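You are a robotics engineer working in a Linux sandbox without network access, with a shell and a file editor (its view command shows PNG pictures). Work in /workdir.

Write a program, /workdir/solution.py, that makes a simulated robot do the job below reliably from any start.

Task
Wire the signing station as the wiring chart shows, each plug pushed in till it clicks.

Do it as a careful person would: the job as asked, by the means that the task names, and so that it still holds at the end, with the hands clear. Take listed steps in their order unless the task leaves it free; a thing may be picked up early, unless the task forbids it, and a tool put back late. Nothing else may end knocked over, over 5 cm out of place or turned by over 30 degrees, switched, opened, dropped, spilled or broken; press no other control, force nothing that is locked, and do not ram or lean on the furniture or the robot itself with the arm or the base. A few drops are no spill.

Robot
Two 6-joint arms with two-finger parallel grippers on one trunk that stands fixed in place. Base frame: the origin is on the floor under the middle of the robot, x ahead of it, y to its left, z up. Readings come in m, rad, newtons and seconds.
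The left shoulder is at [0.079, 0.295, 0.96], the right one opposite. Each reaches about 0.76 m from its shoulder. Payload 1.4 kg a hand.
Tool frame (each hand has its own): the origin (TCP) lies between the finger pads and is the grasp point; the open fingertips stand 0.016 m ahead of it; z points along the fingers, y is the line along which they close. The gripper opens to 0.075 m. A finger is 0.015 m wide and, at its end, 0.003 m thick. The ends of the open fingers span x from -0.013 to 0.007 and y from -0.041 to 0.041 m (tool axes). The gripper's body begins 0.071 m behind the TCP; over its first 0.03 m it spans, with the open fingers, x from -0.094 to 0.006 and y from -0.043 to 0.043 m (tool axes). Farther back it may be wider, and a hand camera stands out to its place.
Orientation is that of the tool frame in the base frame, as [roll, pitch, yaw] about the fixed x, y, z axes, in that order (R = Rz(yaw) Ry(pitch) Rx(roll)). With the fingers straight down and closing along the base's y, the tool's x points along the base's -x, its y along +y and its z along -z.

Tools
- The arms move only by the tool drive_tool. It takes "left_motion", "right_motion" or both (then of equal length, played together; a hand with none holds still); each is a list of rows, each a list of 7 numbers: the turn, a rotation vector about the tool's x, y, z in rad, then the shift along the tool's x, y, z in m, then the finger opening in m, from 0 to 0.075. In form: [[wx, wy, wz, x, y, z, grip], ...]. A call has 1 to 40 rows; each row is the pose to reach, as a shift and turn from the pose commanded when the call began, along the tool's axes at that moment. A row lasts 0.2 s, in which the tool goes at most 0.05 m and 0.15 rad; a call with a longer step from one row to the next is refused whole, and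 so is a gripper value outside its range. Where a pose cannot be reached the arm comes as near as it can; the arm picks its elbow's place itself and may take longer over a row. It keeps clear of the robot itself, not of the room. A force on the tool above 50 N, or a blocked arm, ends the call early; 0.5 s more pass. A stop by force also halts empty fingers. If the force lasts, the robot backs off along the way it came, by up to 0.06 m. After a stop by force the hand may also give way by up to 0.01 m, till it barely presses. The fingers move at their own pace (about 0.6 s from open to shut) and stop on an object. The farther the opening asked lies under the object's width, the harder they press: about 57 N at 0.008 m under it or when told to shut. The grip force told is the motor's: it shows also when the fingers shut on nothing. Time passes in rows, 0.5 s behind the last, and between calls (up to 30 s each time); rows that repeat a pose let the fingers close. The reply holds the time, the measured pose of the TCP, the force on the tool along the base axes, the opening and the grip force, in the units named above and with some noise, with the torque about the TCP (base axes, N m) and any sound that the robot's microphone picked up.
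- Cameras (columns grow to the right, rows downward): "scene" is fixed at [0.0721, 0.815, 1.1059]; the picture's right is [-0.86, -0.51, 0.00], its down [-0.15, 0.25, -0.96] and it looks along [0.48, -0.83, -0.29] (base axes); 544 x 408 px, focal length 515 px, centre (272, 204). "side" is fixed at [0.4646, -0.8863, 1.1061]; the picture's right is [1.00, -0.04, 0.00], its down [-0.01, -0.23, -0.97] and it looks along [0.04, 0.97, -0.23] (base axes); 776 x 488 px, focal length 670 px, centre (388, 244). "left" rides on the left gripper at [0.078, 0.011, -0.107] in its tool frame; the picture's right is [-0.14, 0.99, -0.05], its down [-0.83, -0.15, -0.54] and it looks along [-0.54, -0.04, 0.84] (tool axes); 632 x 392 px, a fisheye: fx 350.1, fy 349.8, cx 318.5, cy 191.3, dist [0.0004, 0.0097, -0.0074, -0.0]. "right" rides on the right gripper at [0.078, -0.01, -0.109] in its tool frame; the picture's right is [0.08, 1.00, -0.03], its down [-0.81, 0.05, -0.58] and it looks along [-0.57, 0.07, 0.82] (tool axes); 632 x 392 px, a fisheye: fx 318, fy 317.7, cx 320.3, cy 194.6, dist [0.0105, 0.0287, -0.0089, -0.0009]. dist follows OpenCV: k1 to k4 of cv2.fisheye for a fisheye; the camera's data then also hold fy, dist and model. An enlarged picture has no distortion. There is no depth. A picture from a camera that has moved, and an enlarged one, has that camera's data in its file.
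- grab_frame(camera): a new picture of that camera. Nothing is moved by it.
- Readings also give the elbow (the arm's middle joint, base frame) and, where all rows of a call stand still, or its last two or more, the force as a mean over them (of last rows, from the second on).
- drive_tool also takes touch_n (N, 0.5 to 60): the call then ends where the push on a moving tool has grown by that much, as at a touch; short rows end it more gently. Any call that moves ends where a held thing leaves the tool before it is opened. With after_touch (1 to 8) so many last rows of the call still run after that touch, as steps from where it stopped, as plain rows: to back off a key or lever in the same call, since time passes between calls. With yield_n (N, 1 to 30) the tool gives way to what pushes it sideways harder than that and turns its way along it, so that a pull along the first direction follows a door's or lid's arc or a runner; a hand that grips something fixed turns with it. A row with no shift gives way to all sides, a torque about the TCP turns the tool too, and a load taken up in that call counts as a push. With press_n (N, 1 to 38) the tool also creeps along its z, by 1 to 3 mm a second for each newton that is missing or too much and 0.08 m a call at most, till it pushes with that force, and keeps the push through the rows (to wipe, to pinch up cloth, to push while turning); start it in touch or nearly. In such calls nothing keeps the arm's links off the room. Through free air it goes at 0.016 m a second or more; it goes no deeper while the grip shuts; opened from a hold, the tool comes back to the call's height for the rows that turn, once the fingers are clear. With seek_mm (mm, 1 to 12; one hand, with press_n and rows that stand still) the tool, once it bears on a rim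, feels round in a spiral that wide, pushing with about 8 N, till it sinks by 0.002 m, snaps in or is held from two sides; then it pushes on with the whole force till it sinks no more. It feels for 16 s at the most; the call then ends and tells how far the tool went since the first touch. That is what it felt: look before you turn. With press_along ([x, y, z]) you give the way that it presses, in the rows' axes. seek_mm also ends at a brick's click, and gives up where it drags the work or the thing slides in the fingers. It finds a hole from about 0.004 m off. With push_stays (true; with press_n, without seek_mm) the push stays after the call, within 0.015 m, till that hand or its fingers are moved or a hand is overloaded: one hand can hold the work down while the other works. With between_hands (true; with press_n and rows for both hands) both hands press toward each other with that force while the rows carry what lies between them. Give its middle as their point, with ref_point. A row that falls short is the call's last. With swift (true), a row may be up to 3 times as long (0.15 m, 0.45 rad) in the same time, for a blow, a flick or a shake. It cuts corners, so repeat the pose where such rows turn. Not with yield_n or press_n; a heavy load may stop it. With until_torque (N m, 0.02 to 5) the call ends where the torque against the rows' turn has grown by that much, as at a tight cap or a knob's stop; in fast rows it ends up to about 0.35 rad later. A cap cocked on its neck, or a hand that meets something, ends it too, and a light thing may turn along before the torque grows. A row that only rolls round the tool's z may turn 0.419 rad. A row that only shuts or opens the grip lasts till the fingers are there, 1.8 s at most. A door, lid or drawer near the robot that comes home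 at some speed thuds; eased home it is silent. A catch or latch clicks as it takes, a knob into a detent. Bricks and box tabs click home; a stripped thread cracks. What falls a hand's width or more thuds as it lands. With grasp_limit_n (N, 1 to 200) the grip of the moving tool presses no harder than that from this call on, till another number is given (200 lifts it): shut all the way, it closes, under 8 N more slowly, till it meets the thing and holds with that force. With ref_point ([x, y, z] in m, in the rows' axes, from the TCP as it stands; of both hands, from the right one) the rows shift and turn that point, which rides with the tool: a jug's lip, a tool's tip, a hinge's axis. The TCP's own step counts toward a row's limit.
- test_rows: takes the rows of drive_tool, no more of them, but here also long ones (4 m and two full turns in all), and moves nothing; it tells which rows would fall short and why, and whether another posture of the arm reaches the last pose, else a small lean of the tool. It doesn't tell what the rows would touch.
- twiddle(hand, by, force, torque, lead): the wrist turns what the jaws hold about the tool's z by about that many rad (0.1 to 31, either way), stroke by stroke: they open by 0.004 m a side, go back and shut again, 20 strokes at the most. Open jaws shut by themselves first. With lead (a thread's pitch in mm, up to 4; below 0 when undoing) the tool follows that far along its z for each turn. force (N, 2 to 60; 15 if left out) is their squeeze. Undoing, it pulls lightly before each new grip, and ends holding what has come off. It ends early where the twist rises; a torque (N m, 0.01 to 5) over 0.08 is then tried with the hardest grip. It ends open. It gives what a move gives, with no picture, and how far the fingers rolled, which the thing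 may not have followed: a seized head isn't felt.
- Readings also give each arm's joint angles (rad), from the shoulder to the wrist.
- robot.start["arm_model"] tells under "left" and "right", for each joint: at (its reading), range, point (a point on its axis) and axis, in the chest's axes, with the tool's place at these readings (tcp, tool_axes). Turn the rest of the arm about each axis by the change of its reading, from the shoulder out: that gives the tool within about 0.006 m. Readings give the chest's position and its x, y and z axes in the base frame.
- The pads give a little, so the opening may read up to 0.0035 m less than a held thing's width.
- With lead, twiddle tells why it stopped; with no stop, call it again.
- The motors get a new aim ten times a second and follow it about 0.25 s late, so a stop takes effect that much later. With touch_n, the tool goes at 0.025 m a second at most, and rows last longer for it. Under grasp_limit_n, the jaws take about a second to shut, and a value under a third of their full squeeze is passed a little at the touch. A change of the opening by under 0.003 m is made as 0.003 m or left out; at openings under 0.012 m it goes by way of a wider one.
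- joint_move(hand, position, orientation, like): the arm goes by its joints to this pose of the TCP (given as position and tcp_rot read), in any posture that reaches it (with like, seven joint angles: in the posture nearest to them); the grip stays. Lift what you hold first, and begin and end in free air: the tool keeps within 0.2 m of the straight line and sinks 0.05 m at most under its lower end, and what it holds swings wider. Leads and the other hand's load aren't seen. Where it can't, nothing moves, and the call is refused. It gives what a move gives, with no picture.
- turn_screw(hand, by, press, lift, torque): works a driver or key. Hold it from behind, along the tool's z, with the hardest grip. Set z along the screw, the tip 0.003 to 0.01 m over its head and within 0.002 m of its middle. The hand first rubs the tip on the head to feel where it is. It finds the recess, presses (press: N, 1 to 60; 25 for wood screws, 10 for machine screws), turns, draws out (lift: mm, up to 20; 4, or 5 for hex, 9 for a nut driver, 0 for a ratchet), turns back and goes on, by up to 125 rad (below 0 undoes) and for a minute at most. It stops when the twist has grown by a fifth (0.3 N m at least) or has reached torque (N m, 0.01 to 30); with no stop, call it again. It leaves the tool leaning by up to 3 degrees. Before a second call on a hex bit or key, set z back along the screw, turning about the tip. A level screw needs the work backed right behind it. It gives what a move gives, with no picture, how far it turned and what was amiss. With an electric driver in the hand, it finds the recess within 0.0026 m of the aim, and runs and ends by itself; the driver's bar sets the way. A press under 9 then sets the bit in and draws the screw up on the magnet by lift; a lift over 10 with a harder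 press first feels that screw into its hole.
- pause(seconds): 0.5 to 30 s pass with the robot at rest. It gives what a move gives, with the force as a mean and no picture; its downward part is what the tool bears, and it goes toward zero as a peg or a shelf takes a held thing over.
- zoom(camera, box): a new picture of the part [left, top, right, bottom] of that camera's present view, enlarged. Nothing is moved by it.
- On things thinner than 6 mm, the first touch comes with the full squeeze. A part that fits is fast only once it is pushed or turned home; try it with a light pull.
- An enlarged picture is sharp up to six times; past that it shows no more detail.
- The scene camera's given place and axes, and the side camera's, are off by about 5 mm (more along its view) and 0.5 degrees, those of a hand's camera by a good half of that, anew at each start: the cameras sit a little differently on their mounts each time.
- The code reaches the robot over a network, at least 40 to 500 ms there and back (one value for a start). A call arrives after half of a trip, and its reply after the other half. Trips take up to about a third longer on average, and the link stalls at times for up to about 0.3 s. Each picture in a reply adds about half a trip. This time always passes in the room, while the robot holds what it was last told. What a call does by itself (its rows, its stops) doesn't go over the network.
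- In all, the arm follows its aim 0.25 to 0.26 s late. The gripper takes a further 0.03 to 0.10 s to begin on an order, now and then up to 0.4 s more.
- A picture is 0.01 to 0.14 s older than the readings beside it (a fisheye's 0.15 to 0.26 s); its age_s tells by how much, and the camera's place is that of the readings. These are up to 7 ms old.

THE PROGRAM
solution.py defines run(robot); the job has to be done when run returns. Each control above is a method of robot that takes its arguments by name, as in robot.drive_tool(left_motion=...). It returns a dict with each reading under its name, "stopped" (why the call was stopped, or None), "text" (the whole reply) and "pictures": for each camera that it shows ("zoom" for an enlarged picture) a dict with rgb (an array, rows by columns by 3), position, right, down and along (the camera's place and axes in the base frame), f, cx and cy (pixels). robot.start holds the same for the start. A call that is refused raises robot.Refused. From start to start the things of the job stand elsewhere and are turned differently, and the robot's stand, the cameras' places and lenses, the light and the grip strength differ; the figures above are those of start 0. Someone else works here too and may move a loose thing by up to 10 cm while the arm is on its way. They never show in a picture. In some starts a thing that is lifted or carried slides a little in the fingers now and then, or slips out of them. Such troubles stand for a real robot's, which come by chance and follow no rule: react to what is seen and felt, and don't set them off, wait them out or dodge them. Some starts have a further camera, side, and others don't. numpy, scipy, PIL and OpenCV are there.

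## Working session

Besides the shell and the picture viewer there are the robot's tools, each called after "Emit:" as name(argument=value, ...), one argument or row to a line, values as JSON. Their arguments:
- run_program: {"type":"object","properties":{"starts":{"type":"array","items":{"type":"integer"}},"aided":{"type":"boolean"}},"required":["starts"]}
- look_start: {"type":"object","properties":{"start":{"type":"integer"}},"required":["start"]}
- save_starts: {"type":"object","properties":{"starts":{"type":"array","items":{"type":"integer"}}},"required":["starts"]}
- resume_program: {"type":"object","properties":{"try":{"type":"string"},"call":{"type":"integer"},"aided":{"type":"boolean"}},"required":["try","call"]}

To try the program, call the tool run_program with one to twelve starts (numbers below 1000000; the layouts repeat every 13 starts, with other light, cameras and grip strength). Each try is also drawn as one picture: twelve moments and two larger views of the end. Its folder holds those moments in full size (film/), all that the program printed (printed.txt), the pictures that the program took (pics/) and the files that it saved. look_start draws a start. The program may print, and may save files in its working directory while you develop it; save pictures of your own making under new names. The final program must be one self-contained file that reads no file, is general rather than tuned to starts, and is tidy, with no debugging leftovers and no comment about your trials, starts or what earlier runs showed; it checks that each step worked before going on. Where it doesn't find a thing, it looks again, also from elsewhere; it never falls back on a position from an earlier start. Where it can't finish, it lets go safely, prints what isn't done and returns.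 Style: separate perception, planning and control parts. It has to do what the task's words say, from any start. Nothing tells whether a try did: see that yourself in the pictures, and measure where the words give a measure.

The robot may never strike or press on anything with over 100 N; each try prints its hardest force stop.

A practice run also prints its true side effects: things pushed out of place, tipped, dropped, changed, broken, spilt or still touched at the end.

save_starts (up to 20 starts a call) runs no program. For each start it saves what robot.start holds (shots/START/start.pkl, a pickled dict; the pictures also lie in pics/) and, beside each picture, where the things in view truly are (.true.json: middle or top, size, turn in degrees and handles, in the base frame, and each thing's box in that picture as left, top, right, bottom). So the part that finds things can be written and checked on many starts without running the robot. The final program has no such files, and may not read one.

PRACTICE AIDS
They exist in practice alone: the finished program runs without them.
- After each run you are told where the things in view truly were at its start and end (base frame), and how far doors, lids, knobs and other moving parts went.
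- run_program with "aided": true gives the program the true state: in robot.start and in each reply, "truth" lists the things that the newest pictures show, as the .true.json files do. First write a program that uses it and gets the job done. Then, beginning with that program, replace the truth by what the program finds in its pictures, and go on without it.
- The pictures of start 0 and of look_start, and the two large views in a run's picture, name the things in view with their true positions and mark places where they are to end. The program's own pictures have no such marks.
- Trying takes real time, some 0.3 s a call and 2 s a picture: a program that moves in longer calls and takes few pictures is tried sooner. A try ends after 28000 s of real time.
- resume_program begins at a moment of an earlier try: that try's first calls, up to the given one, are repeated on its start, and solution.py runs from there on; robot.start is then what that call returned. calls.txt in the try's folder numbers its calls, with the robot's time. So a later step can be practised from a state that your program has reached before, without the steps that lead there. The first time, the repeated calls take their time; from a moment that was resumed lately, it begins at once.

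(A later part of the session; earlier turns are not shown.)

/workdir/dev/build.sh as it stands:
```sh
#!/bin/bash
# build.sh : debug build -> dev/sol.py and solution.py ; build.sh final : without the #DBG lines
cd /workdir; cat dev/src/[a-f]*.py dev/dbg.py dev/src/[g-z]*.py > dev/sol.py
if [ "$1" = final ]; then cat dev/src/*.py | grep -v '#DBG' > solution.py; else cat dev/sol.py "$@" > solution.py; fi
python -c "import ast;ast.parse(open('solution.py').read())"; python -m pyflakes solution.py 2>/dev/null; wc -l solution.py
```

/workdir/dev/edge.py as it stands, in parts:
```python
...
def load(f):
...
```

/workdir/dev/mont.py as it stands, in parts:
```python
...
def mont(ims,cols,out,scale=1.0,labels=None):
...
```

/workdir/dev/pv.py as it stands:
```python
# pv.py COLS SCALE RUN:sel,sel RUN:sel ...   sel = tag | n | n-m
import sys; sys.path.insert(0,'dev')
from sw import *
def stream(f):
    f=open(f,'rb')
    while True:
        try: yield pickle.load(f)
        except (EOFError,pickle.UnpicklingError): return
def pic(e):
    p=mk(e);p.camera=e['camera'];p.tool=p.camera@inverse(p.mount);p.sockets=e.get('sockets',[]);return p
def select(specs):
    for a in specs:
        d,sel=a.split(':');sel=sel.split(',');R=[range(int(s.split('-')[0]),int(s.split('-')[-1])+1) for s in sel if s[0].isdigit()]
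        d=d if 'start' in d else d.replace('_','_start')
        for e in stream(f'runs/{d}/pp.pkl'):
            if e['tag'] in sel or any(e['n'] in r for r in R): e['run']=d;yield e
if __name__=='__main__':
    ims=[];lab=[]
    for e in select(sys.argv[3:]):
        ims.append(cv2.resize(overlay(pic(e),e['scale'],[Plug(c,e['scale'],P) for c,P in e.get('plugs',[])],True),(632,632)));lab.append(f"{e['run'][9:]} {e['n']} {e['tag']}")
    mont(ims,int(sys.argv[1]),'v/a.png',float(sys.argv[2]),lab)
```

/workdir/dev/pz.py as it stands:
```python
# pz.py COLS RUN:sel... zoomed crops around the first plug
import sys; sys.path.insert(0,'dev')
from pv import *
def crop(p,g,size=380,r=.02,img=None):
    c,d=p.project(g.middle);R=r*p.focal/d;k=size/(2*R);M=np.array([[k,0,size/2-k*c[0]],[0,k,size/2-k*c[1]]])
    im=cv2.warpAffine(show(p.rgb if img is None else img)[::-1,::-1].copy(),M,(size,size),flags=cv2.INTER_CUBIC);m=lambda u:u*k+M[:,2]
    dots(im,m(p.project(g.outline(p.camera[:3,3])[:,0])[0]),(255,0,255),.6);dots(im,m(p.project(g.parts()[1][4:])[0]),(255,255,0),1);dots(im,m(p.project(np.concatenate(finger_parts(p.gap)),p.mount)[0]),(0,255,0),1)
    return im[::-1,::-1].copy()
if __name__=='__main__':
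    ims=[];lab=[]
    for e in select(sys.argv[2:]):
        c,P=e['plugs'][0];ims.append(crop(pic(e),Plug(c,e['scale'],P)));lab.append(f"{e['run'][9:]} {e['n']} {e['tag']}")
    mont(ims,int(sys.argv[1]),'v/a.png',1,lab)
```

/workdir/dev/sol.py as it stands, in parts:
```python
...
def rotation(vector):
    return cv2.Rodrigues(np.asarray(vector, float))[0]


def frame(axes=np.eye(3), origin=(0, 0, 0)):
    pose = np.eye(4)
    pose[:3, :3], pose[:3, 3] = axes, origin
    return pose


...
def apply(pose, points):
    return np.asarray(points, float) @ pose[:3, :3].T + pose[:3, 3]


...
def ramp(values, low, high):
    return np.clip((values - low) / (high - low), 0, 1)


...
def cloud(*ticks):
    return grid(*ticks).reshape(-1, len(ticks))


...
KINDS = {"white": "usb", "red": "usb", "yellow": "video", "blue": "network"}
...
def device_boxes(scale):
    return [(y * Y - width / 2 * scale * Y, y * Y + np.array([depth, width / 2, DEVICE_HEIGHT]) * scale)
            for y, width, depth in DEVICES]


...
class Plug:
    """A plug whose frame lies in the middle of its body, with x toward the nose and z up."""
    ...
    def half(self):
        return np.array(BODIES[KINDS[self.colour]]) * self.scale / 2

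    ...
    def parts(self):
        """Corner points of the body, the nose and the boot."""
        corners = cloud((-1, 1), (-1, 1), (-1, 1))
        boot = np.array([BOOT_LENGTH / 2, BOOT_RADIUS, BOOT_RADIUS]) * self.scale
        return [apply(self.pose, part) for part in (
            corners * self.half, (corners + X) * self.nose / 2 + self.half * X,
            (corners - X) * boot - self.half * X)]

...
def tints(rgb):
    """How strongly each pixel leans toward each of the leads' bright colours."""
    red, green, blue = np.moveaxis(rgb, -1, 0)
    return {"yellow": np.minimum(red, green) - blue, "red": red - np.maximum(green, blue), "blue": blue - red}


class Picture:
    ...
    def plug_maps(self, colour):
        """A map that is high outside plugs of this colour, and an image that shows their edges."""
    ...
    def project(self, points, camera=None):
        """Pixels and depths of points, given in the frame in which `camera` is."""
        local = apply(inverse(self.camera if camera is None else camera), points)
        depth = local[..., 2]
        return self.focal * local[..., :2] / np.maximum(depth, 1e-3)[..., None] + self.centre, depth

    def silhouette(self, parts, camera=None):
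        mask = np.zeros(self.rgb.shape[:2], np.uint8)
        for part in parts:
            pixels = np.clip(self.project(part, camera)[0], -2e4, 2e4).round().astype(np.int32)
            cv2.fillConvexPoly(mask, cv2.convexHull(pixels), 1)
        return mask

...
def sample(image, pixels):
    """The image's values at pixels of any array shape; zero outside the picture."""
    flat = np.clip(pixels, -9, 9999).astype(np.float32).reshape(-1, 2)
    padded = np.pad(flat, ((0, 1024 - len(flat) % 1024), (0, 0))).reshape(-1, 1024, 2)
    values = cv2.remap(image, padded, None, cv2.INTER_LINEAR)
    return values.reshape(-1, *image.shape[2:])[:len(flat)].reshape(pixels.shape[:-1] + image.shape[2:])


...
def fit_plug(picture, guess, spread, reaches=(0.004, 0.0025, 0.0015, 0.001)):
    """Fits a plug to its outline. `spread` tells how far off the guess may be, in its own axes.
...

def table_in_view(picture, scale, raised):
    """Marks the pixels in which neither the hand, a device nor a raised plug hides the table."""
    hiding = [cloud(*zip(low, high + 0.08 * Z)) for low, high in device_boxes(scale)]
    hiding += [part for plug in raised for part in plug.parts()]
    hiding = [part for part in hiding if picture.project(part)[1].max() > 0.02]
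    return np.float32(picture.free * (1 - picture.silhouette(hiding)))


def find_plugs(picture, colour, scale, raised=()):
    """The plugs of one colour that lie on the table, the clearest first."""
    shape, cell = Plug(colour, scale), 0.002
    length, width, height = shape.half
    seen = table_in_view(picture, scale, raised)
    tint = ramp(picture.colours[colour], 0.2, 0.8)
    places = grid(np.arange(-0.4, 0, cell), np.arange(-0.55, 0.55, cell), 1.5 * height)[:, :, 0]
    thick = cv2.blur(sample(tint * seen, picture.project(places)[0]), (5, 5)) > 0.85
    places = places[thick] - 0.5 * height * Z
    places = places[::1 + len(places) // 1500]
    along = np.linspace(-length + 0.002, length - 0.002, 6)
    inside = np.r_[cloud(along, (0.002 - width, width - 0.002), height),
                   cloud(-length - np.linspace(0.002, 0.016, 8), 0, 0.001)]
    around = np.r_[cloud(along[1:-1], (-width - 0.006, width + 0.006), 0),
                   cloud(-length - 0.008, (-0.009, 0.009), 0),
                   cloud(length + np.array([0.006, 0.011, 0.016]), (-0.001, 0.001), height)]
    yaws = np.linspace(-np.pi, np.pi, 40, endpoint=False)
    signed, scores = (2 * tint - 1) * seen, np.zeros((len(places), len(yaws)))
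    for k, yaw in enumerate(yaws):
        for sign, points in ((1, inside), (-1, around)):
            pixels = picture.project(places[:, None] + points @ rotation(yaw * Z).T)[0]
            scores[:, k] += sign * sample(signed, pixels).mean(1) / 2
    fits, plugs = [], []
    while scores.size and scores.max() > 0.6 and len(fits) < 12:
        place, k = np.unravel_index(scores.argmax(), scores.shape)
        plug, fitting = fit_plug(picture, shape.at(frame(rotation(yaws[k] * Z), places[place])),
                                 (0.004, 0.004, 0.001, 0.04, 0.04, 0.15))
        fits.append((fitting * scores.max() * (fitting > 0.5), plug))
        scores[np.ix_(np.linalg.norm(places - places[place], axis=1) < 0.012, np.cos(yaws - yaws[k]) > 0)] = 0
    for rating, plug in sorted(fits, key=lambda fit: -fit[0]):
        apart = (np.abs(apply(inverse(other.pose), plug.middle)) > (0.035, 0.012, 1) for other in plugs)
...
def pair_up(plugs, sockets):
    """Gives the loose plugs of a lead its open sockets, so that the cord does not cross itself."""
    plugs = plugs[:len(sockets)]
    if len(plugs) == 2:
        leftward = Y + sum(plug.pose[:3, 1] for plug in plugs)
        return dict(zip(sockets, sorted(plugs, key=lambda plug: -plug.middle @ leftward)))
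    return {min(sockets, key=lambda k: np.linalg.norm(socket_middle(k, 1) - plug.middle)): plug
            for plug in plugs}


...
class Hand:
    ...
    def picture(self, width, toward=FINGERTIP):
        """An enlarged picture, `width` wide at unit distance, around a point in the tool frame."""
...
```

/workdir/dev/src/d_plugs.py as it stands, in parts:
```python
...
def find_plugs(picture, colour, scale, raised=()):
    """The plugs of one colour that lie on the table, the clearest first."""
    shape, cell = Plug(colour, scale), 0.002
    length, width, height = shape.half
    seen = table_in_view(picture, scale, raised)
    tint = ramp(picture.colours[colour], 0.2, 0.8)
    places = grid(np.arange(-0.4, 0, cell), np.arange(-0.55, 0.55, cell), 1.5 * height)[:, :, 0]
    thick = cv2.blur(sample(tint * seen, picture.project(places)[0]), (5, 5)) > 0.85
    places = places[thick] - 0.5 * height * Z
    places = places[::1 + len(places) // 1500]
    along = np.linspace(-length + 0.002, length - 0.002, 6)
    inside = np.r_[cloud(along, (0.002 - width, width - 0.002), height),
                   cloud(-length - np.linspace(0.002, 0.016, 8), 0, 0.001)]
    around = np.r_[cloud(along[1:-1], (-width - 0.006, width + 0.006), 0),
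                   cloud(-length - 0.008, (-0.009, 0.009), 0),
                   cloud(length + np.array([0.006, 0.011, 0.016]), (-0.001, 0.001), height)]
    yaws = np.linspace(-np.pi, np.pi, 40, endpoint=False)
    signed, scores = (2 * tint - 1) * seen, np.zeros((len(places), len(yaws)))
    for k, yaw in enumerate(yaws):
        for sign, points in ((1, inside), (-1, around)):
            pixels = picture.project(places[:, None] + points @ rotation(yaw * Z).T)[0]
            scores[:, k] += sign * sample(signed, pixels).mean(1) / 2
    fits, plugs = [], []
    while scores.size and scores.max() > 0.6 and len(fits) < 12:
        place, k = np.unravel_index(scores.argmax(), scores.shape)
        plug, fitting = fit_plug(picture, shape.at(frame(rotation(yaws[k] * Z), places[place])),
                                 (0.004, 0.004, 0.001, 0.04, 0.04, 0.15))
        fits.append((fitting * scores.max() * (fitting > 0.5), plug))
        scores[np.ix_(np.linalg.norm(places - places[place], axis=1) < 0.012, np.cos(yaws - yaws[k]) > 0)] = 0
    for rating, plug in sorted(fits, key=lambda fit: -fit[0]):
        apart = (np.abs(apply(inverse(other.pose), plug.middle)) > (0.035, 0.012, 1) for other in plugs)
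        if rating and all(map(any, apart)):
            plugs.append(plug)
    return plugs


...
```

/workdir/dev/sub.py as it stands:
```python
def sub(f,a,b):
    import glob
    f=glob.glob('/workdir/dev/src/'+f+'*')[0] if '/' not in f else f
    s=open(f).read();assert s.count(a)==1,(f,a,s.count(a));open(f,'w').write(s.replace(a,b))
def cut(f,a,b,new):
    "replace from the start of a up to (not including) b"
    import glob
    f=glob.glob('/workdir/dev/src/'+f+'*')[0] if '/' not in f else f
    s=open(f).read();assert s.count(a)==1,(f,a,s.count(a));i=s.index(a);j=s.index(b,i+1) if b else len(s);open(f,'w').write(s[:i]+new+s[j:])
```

View /workdir/v/b.png

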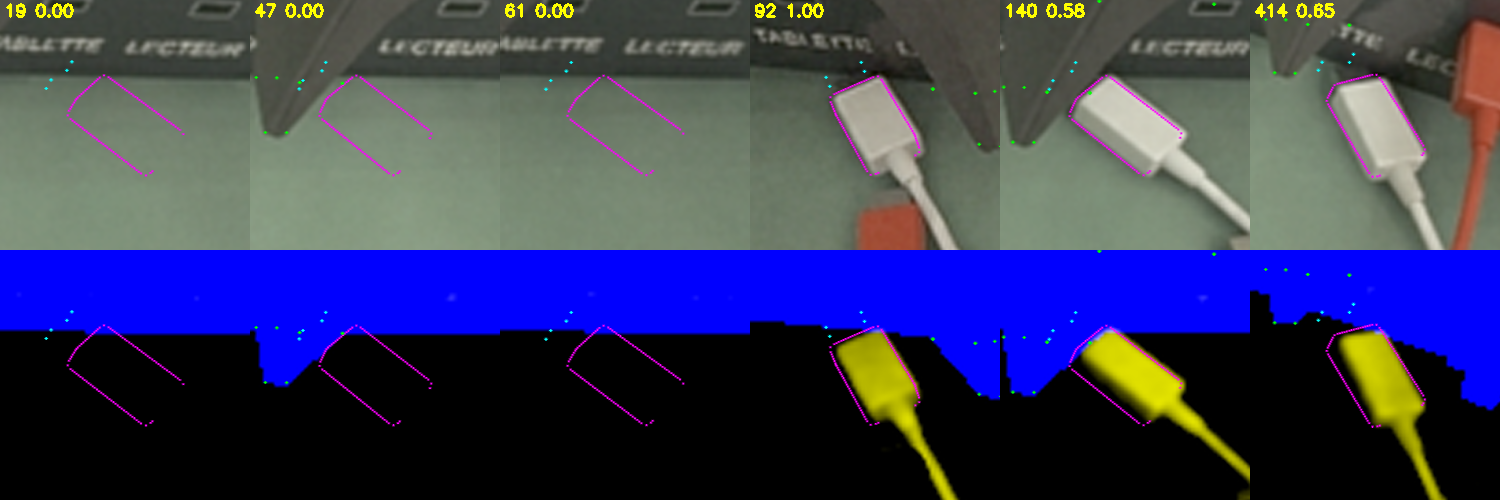

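View /workdir/v/a.png

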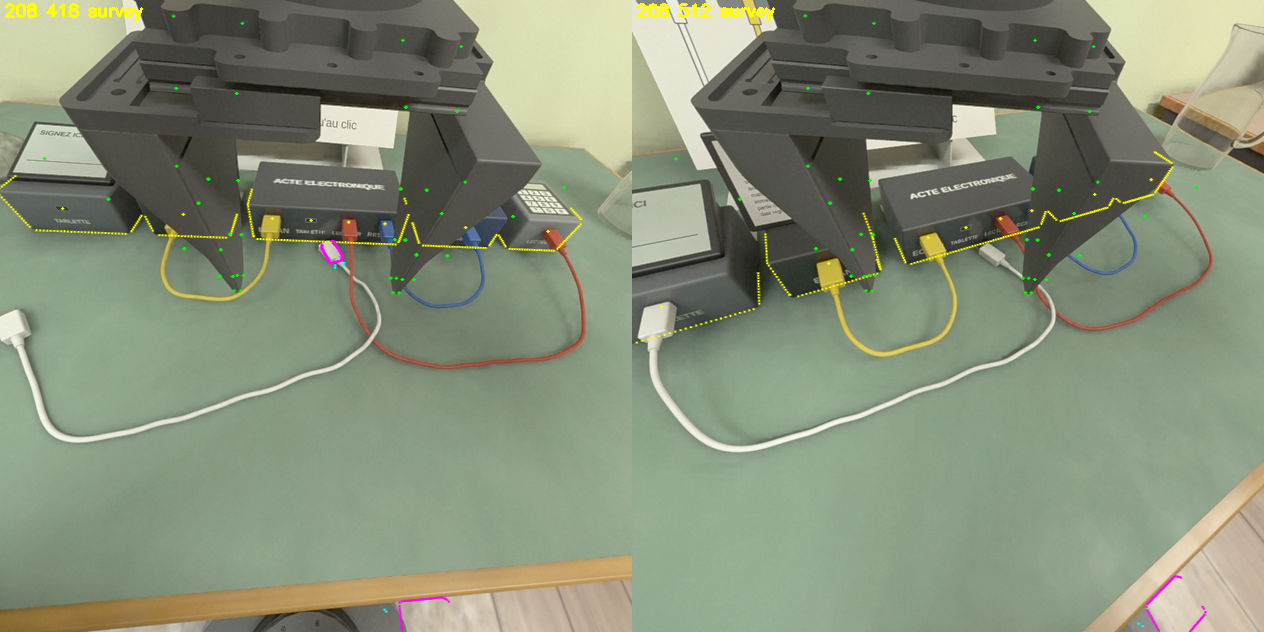

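```bash
cd /workdir && export OMP_NUM_THREADS=1 OPENBLAS_NUM_THREADS=1; cp dev/sol.py /tmp/sol_old.py; cat > /tmp/e.py <<'E'
import sys; sys.path.insert(0,'dev')
from sub import *
cut('d_','def table_in_view','def find_plugs','''def table_in_view(picture, scale, raised):
    """Marks the pixels of the table top that neither the hand, a device nor a raised plug hides."""
    top = cv2.erode(np.uint8(picture.table > 0.5), np.ones((7, 7)))
    if top.any():
        top = cv2.dilate(cv2.fillConvexPoly(top, cv2.convexHull(cv2.findNonZero(top)), 1), np.ones((21, 21)))
    hiding = [cloud(*zip(low, high + 0.08 * Z)) for low, high in device_boxes(scale)]
    hiding += [part for plug in raised for part in plug.parts()]
    hiding = [part for part in hiding if picture.project(part)[1].max() > 0.02]
    return np.float32(top * picture.free * (1 - picture.silhouette(hiding)))


''')
sub('d_','''    signed, scores = (2 * tint - 1) * seen, np.zeros((len(places), len(yaws)))
    for k, yaw in enumerate(yaws):
        for sign, points in ((1, inside), (-1, around)):
            pixels = picture.project(places[:, None] + points @ rotation(yaw * Z).T)[0]
            scores[:, k] += sign * sample(signed, pixels).mean(1) / 2
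''','''    signed, scores = (2 * tint - 1) * seen, np.zeros((len(places), len(yaws)))
    for cue, points in ((signed, inside), (0.7 * (1 - seen) - signed, around)):
        for k, yaw in enumerate(yaws):
            pixels = picture.project(places[:, None] + points @ rotation(yaw * Z).T)[0]
            scores[:, k] += sample(cue, pixels).mean(1) / 2
''')
sub('e_','''sorted(plugs, key=lambda plug: -plug.middle @ leftward)''','''sorted(plugs, key=lambda plug: -apply(plug.pose, -0.035 * X) @ leftward)''')
E
python /tmp/e.py; dev/build.sh; cat > dev/cmp.py <<'E'
# cmp.py part : old against new find_plugs on the recorded surveys
import sys,glob; sys.path[:0]=['dev','/tmp']
from pz import *
import sol_old
part=int(sys.argv[1]);out=[];n=0
for d in sorted(sum((glob.glob(g) for g in sys.argv[2:]),[]))[part::2]:
    for e in select([d[5:]+':survey']):
        p=pic(e);R=[Plug(c,e['scale'],P) for c,P in e['seated'].values()]
        for c in KINDS:
            want=2-sum(r.colour==c for r in R)
            if not want: continue
            a,b=sol_old.find_plugs(p,c,e['scale'],R)[:want],find_plugs(p,c,e['scale'],R)[:want];n+=len(b)
            same=lambda g,L:any(np.linalg.norm(g.tip-h.tip)<.008 for h in L)
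            for tag,A,B in(('lost',a,b),('new',b,a)):
                for g in A:
                    if not same(g,B): out.append((f"{tag} {d[-3:]} {e['n']}",crop(p,g,150,.04)))
pickle.dump(out,open(f'/tmp/cmp{part}.pkl','wb'));print(n,len(out))
E
cat > dev/cmpv.py <<'E'
import sys; sys.path.insert(0,'dev')
from sw import *
o=sorted(sum((pickle.load(open(f'/tmp/cmp{k}.pkl','rb')) for k in (0,1)),[]),key=lambda x:x[0]);print(len(o),sum(x[0][0]=='l' for x in o));o=o[:70]
mont([x[1] for x in o],10,'v/a.png',1,[x[0] for x in o])
E
time (for k in 0 1; do python dev/cmp.py $k 'runs/030_*' 'runs/029_*' 'runs/025_*' & done; wait); python dev/cmpv.py
```

```text
1702 solution.pyTraceback (most recent call last):
  File "/workdir/dev/cmp.py", line 12, in <module>
    a,b=sol_old.find_plugs(p,c,e['scale'],R)[:want],find_plugs(p,c,e['scale'],R)[:want];n+=len(b)
        ^^^^^^^^^^^^^^^^^^
AttributeError: module 'sol_old' has no attribute 'find_plugs'
Traceback (most recent call last):
  File "/workdir/dev/cmp.py", line 12, in <module>
    a,b=sol_old.find_plugs(p,c,e['scale'],R)[:want],find_plugs(p,c,e['scale'],R)[:want];n+=len(b)
        ^^^^^^^^^^^^^^^^^^
AttributeError: module 'sol_old' has no attribute 'find_plugs'

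real	0m0.393s
user	0m0.669s
sys	0m0.057s
Traceback (most recent call last):
  File "/workdir/dev/cmpv.py", line 3, in <module>
    o=sorted(sum((pickle.load(open(f'/tmp/cmp{k}.pkl','rb')) for k in (0,1)),[]),key=lambda x:x[0]);print(len(o),sum(x[0][0]=='l' for x in o));o=o[:70]
             ~~~^^^^^^^^^^^^^^^^^^^^^^^^^^^^^^^^^^^^^^^^^^^^^^^^^^^^^^^^^^^^^^^^
  File "/workdir/dev/cmpv.py", line 3, in <genexpr>
    o=sorted(sum((pickle.load(open(f'/tmp/cmp{k}.pkl','rb')) for k in (0,1)),[]),key=lambda x:x[0]);print(len(o),sum(x[0][0]=='l' for x in o));o=o[:70]
                              ~~~~^^^^^^^^^^^^^^^^^^^^^^^^^
FileNotFoundError: [Errno 2] No such file or directory: '/tmp/cmp0.pkl'
```

View /workdir/v/a.png

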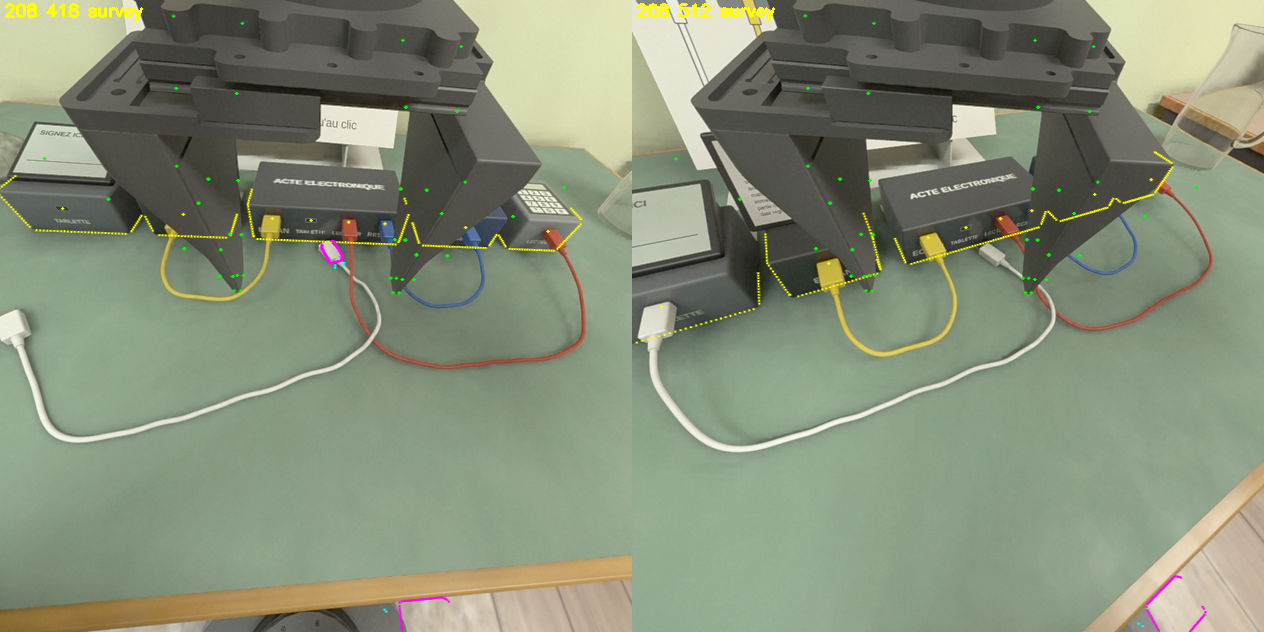

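```bash
cd /workdir && export OMP_NUM_THREADS=1 OPENBLAS_NUM_THREADS=1; cp /tmp/sol_old.py dev/sol_prev.py; sed -i 's/sol_old/sol_prev/g' dev/cmp.py; time (for k in 0 1; do python dev/cmp.py $k 'runs/030_*' 'runs/029_*' 'runs/025_*' & done; wait); python dev/cmpv.py
```

```text
1000 2
1013 28
30 11
real	4m27.809s
user	8m39.872s
sys	0m3.070s
```

View /workdir/v/a.png

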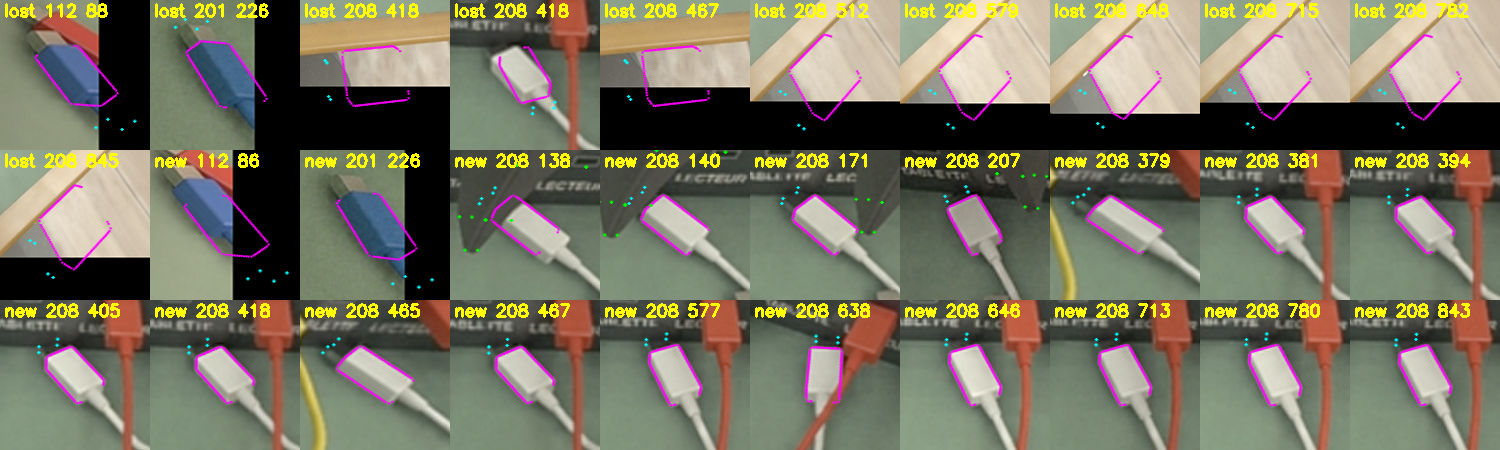

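```bash
cd /workdir && export OMP_NUM_THREADS=1 OPENBLAS_NUM_THREADS=1; cat > /tmp/w.py <<'E'
import sys; sys.path.insert(0,'dev')
from pz import *
ims=[];lab=[]
for e in select(['030_208:209,294,341,373,375,377,379,381,414,512,569,571']):
    if e['tag']!='survey': continue
    p=pic(e);g=Plug('white',e['scale'],frame(rotation(.7*Z),(-.022,-.001,.005)))
    g,f=fit_plug(p,g,(0.004, 0.004, 0.001, 0.04, 0.04, 0.15));R=[Plug(c,e['scale'],P) for c,P in e['seated'].values()]
    seen=table_in_view(p,e['scale'],R);hit=any(np.linalg.norm(h.middle-g.middle)<.01 for h in find_plugs(p,'white',e['scale'],R))
    u=p.project(g.middle+.005*Z)[0];print(e['n'],hit,sample(p.balanced,u[None]),sample(p.colours['white'],u[None]),round(f,2))
    m=1-p.plug_maps('white')[0]
    ims.append(np.vstack([crop(p,g,130,.04),crop(p,g,130,.04,img=255*np.dstack([p.colours['white'],p.colours['white'],1-seen])),crop(p,g,130,.04,img=255*np.dstack([m,m,1-seen]))]));lab.append(f"{e['n']} {hit}")
mont(ims,len(ims),'v/b.png',1,lab)
E
python /tmp/w.py
```

```text
209 False [[1.197 1.238 1.093]] [0.635] 0.98
294 False [[1.136 1.186 1.055]] [0.547] 1.0
341 False [[1.14  1.194 1.08 ]] [0.568] 0.44
373 False [[1.239 1.292 1.155]] [0.671] 0.65
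375 False [[0.318 0.337 0.295]] [0.] 0
377 False [[1.254 1.295 1.154]] [0.714] 0.67
379 True [[1.371 1.42  1.287]] [0.862] 0.89
381 True [[1.404 1.463 1.326]] [0.88] 0.69
414 False [[1.244 1.286 1.135]] [0.684] 0.65
512 False [[1.195 1.232 1.087]] [0.642] 0.64
569 False [[1.316 1.379 1.255]] [0.768] 0.84
571 False [[0.664 0.688 0.599]] [0.075] 0
```

View /workdir/v/b.png

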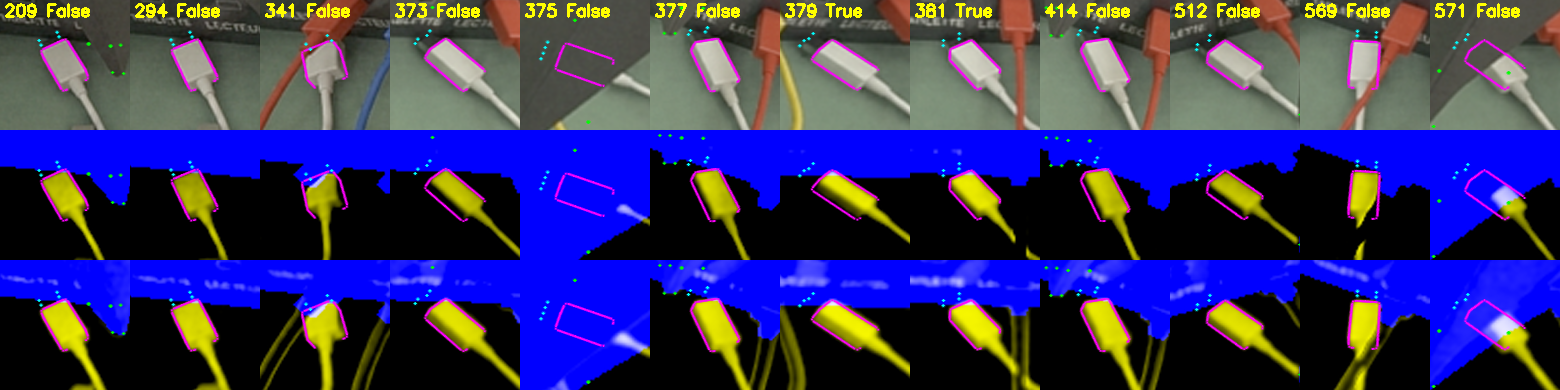

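```bash
cd /workdir && export OMP_NUM_THREADS=1 OPENBLAS_NUM_THREADS=1; cat > /tmp/e.py <<'E'
import sys; sys.path.insert(0,'dev')
from sub import *
sub('d_','''    tint = ramp(picture.colours[colour], 0.2, 0.8)
''','''    tint = picture.colours[colour] * seen
    strongest = cv2.dilate(cv2.blur(tint, (5, 5)), np.ones((1 + int(0.2 * picture.focal),) * 2))
    tint = ramp(tint / np.maximum(strongest, 0.4), 0.2, 0.75)
''')
sub('d_','thick = cv2.blur(sample(tint * seen, picture','thick = cv2.blur(sample(tint, picture')
sub('d_','''    inside = np.r_[cloud(along, (0.002 - width, width - 0.002), height),
                   cloud(-length - np.linspace(0.002, 0.016, 8), 0, 0.001)]
''','''    boot = cloud(-length - np.linspace(0.002, 0.016, 8), 0, 0.001)
    inside = np.r_[cloud(along, (0.002 - width, width - 0.002), height), boot]
''')
sub('d_','''    signed, scores = (2 * tint - 1) * seen, np''','''    signed, scores = 2 * tint - seen, np''')
sub('d_','''        fits.append((fitting * scores.max() * (fitting > 0.5), plug))
''','''        has_boot = sample(tint, picture.project(apply(plug.pose, boot))[0]).mean() > 0.3
        fits.append((fitting * scores.max() * (fitting > 0.5 and has_boot), plug))
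''')
E
python /tmp/e.py; dev/build.sh; sed -n '/^def table_in_view/,/^def find_cords/p' dev/src/d_plugs.py; time (for k in 0 1; do python dev/cmp.py $k 'runs/030_*' 'runs/029_*' 'runs/025_*' 'runs/026_*' & done; wait); python dev/cmpv.py
```

```text
1705 solution.py
def table_in_view(picture, scale, raised):
    """Marks the pixels of the table top that neither the hand, a device nor a raised plug hides."""
    top = cv2.erode(np.uint8(picture.table > 0.5), np.ones((7, 7)))
    if top.any():
        top = cv2.dilate(cv2.fillConvexPoly(top, cv2.convexHull(cv2.findNonZero(top)), 1), np.ones((21, 21)))
    hiding = [cloud(*zip(low, high + 0.08 * Z)) for low, high in device_boxes(scale)]
    hiding += [part for plug in raised for part in plug.parts()]
    hiding = [part for part in hiding if picture.project(part)[1].max() > 0.02]
    return np.float32(top * picture.free * (1 - picture.silhouette(hiding)))


def find_plugs(picture, colour, scale, raised=()):
    """The plugs of one colour that lie on the table, the clearest first."""
    shape, cell = Plug(colour, scale), 0.002
    length, width, height = shape.half
    seen = table_in_view(picture, scale, raised)
    tint = picture.colours[colour] * seen
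    strongest = cv2.dilate(cv2.blur(tint, (5, 5)), np.ones((1 + int(0.2 * picture.focal),) * 2))
    tint = ramp(tint / np.maximum(strongest, 0.4), 0.2, 0.75)
    places = grid(np.arange(-0.4, 0, cell), np.arange(-0.55, 0.55, cell), 1.5 * height)[:, :, 0]
    thick = cv2.blur(sample(tint, picture.project(places)[0]), (5, 5)) > 0.85
    places = places[thick] - 0.5 * height * Z
    places = places[::1 + len(places) // 1500]
    along = np.linspace(-length + 0.002, length - 0.002, 6)
    boot = cloud(-length - np.linspace(0.002, 0.016, 8), 0, 0.001)
    inside = np.r_[cloud(along, (0.002 - width, width - 0.002), height), boot]
    around = np.r_[cloud(along[1:-1], (-width - 0.006, width + 0.006), 0),
                   cloud(-length - 0.008, (-0.009, 0.009), 0),
                   cloud(length + np.array([0.006, 0.011, 0.016]), (-0.001, 0.001), height)]
    yaws = np.linspace(-np.pi, np.pi, 40, endpoint=False)
    signed, scores = 2 * tint - seen, np.zeros((len(places), len(yaws)))
    for cue, points in ((signed, inside), (0.7 * (1 - seen) - signed, around)):
        for k, yaw in enumerate(yaws):
            pixels = picture.project(places[:, None] + points @ rotation(yaw * Z).T)[0]
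            scores[:, k] += sample(cue, pixels).mean(1) / 2
    fits, plugs = [], []
    while scores.size and scores.max() > 0.6 and len(fits) < 12:
        place, k = np.unravel_index(scores.argmax(), scores.shape)
        plug, fitting = fit_plug(picture, shape.at(frame(rotation(yaws[k] * Z), places[place])),
                                 (0.004, 0.004, 0.001, 0.04, 0.04, 0.15))
        has_boot = sample(tint, picture.project(apply(plug.pose, boot))[0]).mean() > 0.3
        fits.append((fitting * scores.max() * (fitting > 0.5 and has_boot), plug))
        scores[np.ix_(np.linalg.norm(places - places[place], axis=1) < 0.012, np.cos(yaws - yaws[k]) > 0)] = 0
    for rating, plug in sorted(fits, key=lambda fit: -fit[0]):
        apart = (np.abs(apply(inverse(other.pose), plug.middle)) > (0.035, 0.012, 1) for other in plugs)
        if rating and all(map(any, apart)):
            plugs.append(plug)
    return plugs


def find_cords(picture, scale, plugged, loose):
1265 13
1282 60
73 19
real	5m29.413s
user	10m38.949s
sys	0m3.962s
```

View /workdir/v/a.png

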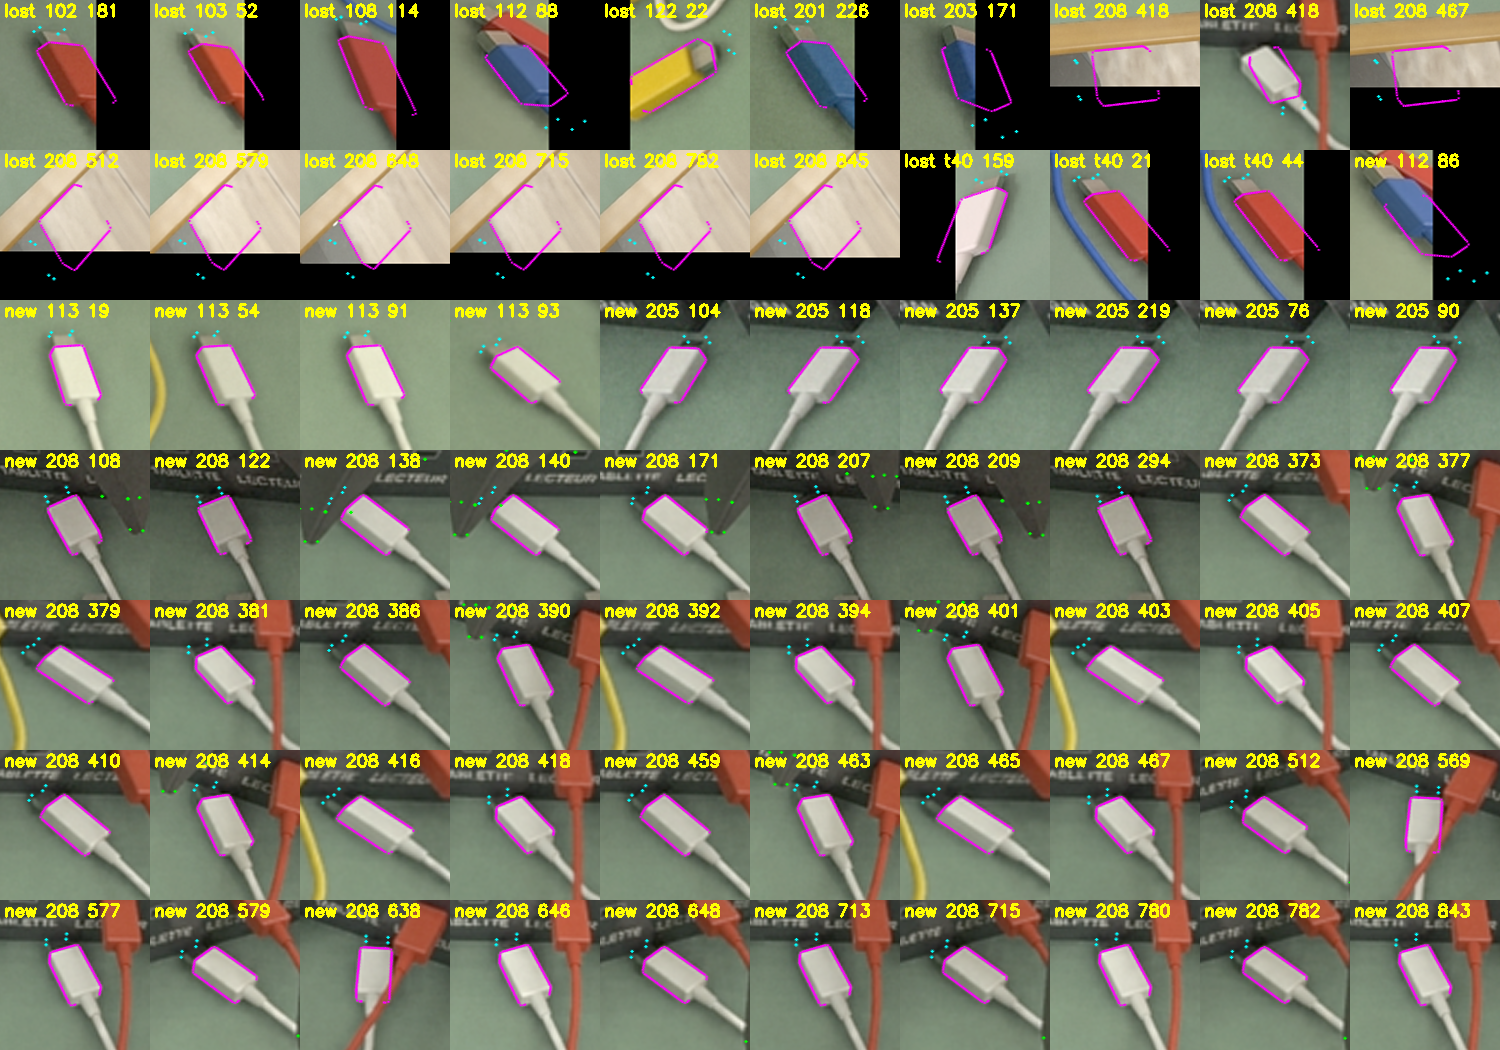

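```bash
cd /workdir && export OMP_NUM_THREADS=1 OPENBLAS_NUM_THREADS=1; cat > /tmp/e.py <<'E'
import sys; sys.path.insert(0,'dev')
from sub import *
sub('d_','''    boot = cloud(-length - np.linspace(0.002, 0.016, 8), 0, 0.001)
    inside = np.r_[cloud(along, (0.002 - width, width - 0.002), height), boot]
''','''    body = cloud(along, (0.002 - width, width - 0.002), height)
    boot = cloud(-length - np.linspace(0.002, 0.016, 8), 0, 0.001)
''')
sub('d_','((signed, inside), (0.7','((signed, np.r_[body, boot]), (0.7')
sub('d_','''        has_boot = sample(tint, picture.project(apply(plug.pose, boot))[0]).mean() > 0.3
        fits.append((fitting * scores.max() * (fitting > 0.5 and has_boot), plug))
''','''        whole = all(sample(tint, picture.project(apply(plug.pose, part))[0]).mean() > share
                    for part, share in ((body, 0.45), (boot, 0.3)))
        fits.append((fitting * scores.max() * (fitting > 0.5 and whole), plug))
''')
E
python /tmp/e.py; dev/build.sh; cat > dev/cm.py <<'E'
# colour margins on plug tops, per start and camera
import sys,glob,collections; sys.path.insert(0,'dev')
from pv import *
part=int(sys.argv[1]);D=collections.defaultdict(list)
for d in sorted(glob.glob('runs/02[3-9]_*')+glob.glob('runs/03*_*'))[part::2]:
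    last=0
    for e in select([d[5:]+':survey']):
        p=pic(e)
        for c,P in e['plugs']:
            g=Plug(c,e['scale'],P);u=p.project(apply(P,cloud((-.008,0,.008),(-.002,.002),g.half[2])))[0]
            if sample(p.room,u).min()<3: continue
            b=np.median(sample(p.balanced,u),0);most=b.max()+.05
            v=(b.min()/most,b.min()-.4*np.median(sample(p.table,u))) if c=='white' else (tints(b)[c]/most,tints(b)[c])
            D[c,d[-3:],e['side'][0]].append((*v,np.median(sample(p.colours[c],u)),*(p.table_colour/p.table_colour[1])[::2],*(b/b[1])[::2]))
pickle.dump(dict(D),open(f'/tmp/cm{part}.pkl','wb'))
E
for k in 0 1; do python dev/cm.py $k & done; wait; python - <<'E'
import pickle,numpy as np
np.set_printoptions(precision=2,suppress=True,linewidth=200)
D={};[D.update(pickle.load(open(f'/tmp/cm{k}.pkl','rb'))) for k in (0,1)]
for c in('white','yellow','red','blue'):
    K=[k for k in D if k[0]==c];M=np.array([np.median(D[k],0) for k in K]);A=np.concatenate([D[k] for k in K])
    print(c,len(K),'per-start median: pct 0,5,50,100',np.percentile(M[:,:3],[0,5,50,100],0).T.tolist().__repr__()[:0],np.percentile(M[:,:3],[0,5,50,100],0).T.ravel(),'all pct 0,1',np.percentile(A[:,:3],[0,1],0).T.ravel())
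    if c=='white':
        for j in (0,1):
            for i in np.argsort(M[:,j])[:5]: print('  ',K[i],M[i])
        print(M.mean(0),M.std(0))
E
```

```text
1706 solution.py
white 102 per-start median: pct 0,5,50,100  [0.85 0.86 0.89 0.93 1.06 1.14 1.35 1.57 0.76 0.85 1.   1.  ] all pct 0,1 [0.81 0.85 0.7  1.08 0.2  0.77]
   ('white', '103', 'r') [0.85 1.1  0.8  0.88 0.82 0.95 0.88]
   ('white', '205', 'r') [0.86 1.06 0.76 0.82 0.83 0.97 0.89]
   ('white', '103', 'l') [0.86 1.18 0.91 0.91 0.8  0.95 0.91]
   ('white', 't51', 'r') [0.86 1.23 0.97 0.9  0.78 0.97 0.89]
   ('white', '119', 'r') [0.86 1.15 0.87 0.91 0.85 0.95 0.89]
   ('white', '205', 'r') [0.86 1.06 0.76 0.82 0.83 0.97 0.89]
   ('white', 't34', 'r') [0.86 1.07 0.76 0.87 0.78 0.95 0.89]
   ('white', '113', 'l') [0.88 1.1  0.8  0.86 0.76 0.91 0.92]
   ('white', '103', 'r') [0.85 1.1  0.8  0.88 0.82 0.95 0.88]
   ('white', '113', 'r') [0.88 1.12 0.83 0.88 0.73 0.93 0.9 ]
[0.89 1.34 0.98 0.86 0.78 0.97 0.92] [0.02 0.11 0.05 0.04 0.04 0.02 0.02]
yellow 78 per-start median: pct 0,5,50,100  [0.59 0.61 0.68 0.76 0.85 0.91 1.05 1.24 1.   1.   1.   1.  ] all pct 0,1 [0.58 0.59 0.82 0.83 1.   1.  ]
red 112 per-start median: pct 0,5,50,100  [0.57 0.58 0.64 0.73 0.63 0.7  0.82 1.09 1.   1.   1.   1.  ] all pct 0,1 [0.53 0.56 0.6  0.65 1.   1.  ]
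blue 106 per-start median: pct 0,5,50,100  [0.58 0.61 0.65 0.73 0.57 0.65 0.78 1.09 1.   1.   1.   1.  ] all pct 0,1 [0.54 0.58 0.54 0.59 1.   1.  ]
```

```bash
cd /workdir; cat dev/build.sh; ls runs | tail -15; wc -l dev/src/*.py; cat dev/x_scr.py
```

```text
#!/bin/bash
# build.sh : debug build -> dev/sol.py and solution.py ; build.sh final : without the #DBG lines
cd /workdir; cat dev/src/[a-f]*.py dev/dbg.py dev/src/[g-z]*.py > dev/sol.py
if [ "$1" = final ]; then cat dev/src/*.py | grep -v '#DBG' > solution.py; else cat dev/sol.py "$@" > solution.py; fi
python -c "import ast;ast.parse(open('solution.py').read())"; python -m pyflakes solution.py 2>/dev/null; wc -l solution.py
029_start121
029_start122
029_start123
030_start200
030_start201
030_start202
030_start203
030_start204
030_start205
030_start206
030_start207
030_start208
030_start209
030_start210
030_start211
  154 dev/src/a_geom.py
  167 dev/src/b_shapes.py
  371 dev/src/c_percept.py
  195 dev/src/d_plugs.py
  173 dev/src/e_plan.py
  179 dev/src/f_control.py
  430 dev/src/g_job.py
 1669 total

# practice hook: scatter the plugs first
_wire_station=Job.wire_station
def _scatter(self,k,R):
    scene=self.survey(k,0);plug=scene.loose[k];around=scene.around(plug,False)
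    other=[g for j,g in scene.loose.items() if j!=k and g.colour==plug.colour]
    short=np.ptp(lead_ends(k,self.wiring))<SHORT_LEAD;places=[]
    for _ in range(400):
        P=frame(rotation(R.uniform(-1.3,1.3)*Z),(R.uniform(-.19,-.02),plug.middle[1]+R.uniform(-.07,.07),plug.middle[2]))
        g=plug.at(P)
        room=(np.abs(apply(inverse(P),around)[:,:2])-(.027,plug.half[1])).max(1).min()
        if room<.002 or filled(g.parts())[:,0].max()>-.002 or np.linalg.norm(g.middle-plug.middle)>.1 or abs(heading(P)-heading(plug.pose))>1.2: continue
        if other and not .04<np.linalg.norm(g.middle-other[0].middle)<(.15 if short else .37): continue
        places.append(P)
    def options():
        for P,grasp in itertools.product(places[:12],[g for g in scene.shifting_grasps(plug) if g.width==2*plug.half[1]][:3]):
            if scene.is_way_clear(plug,shifted(grasp.tool(plug),.012*Z),shifted(P@grasp.hold,.004*Z)): yield grasp,P@grasp.hold
    grasp,goal=self.first_in_reach(options,k,0)
    if grasp: self.shift(grasp,goal)
def _ws(self):
    global _OUT
    R=np.random.default_rng(int(self.hands[0].lens['rgb'].sum()));out,_OUT=_OUT,None
    for k in (0,1,2,3,4,5,6,7): self.attempt(_scatter,self,k,R)
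    self.use(None);_OUT=out;dbg('SCATTERED');_ROBOT.grab_frame(camera='scene')
    _wire_station(self)
Job.wire_station=_ws
```

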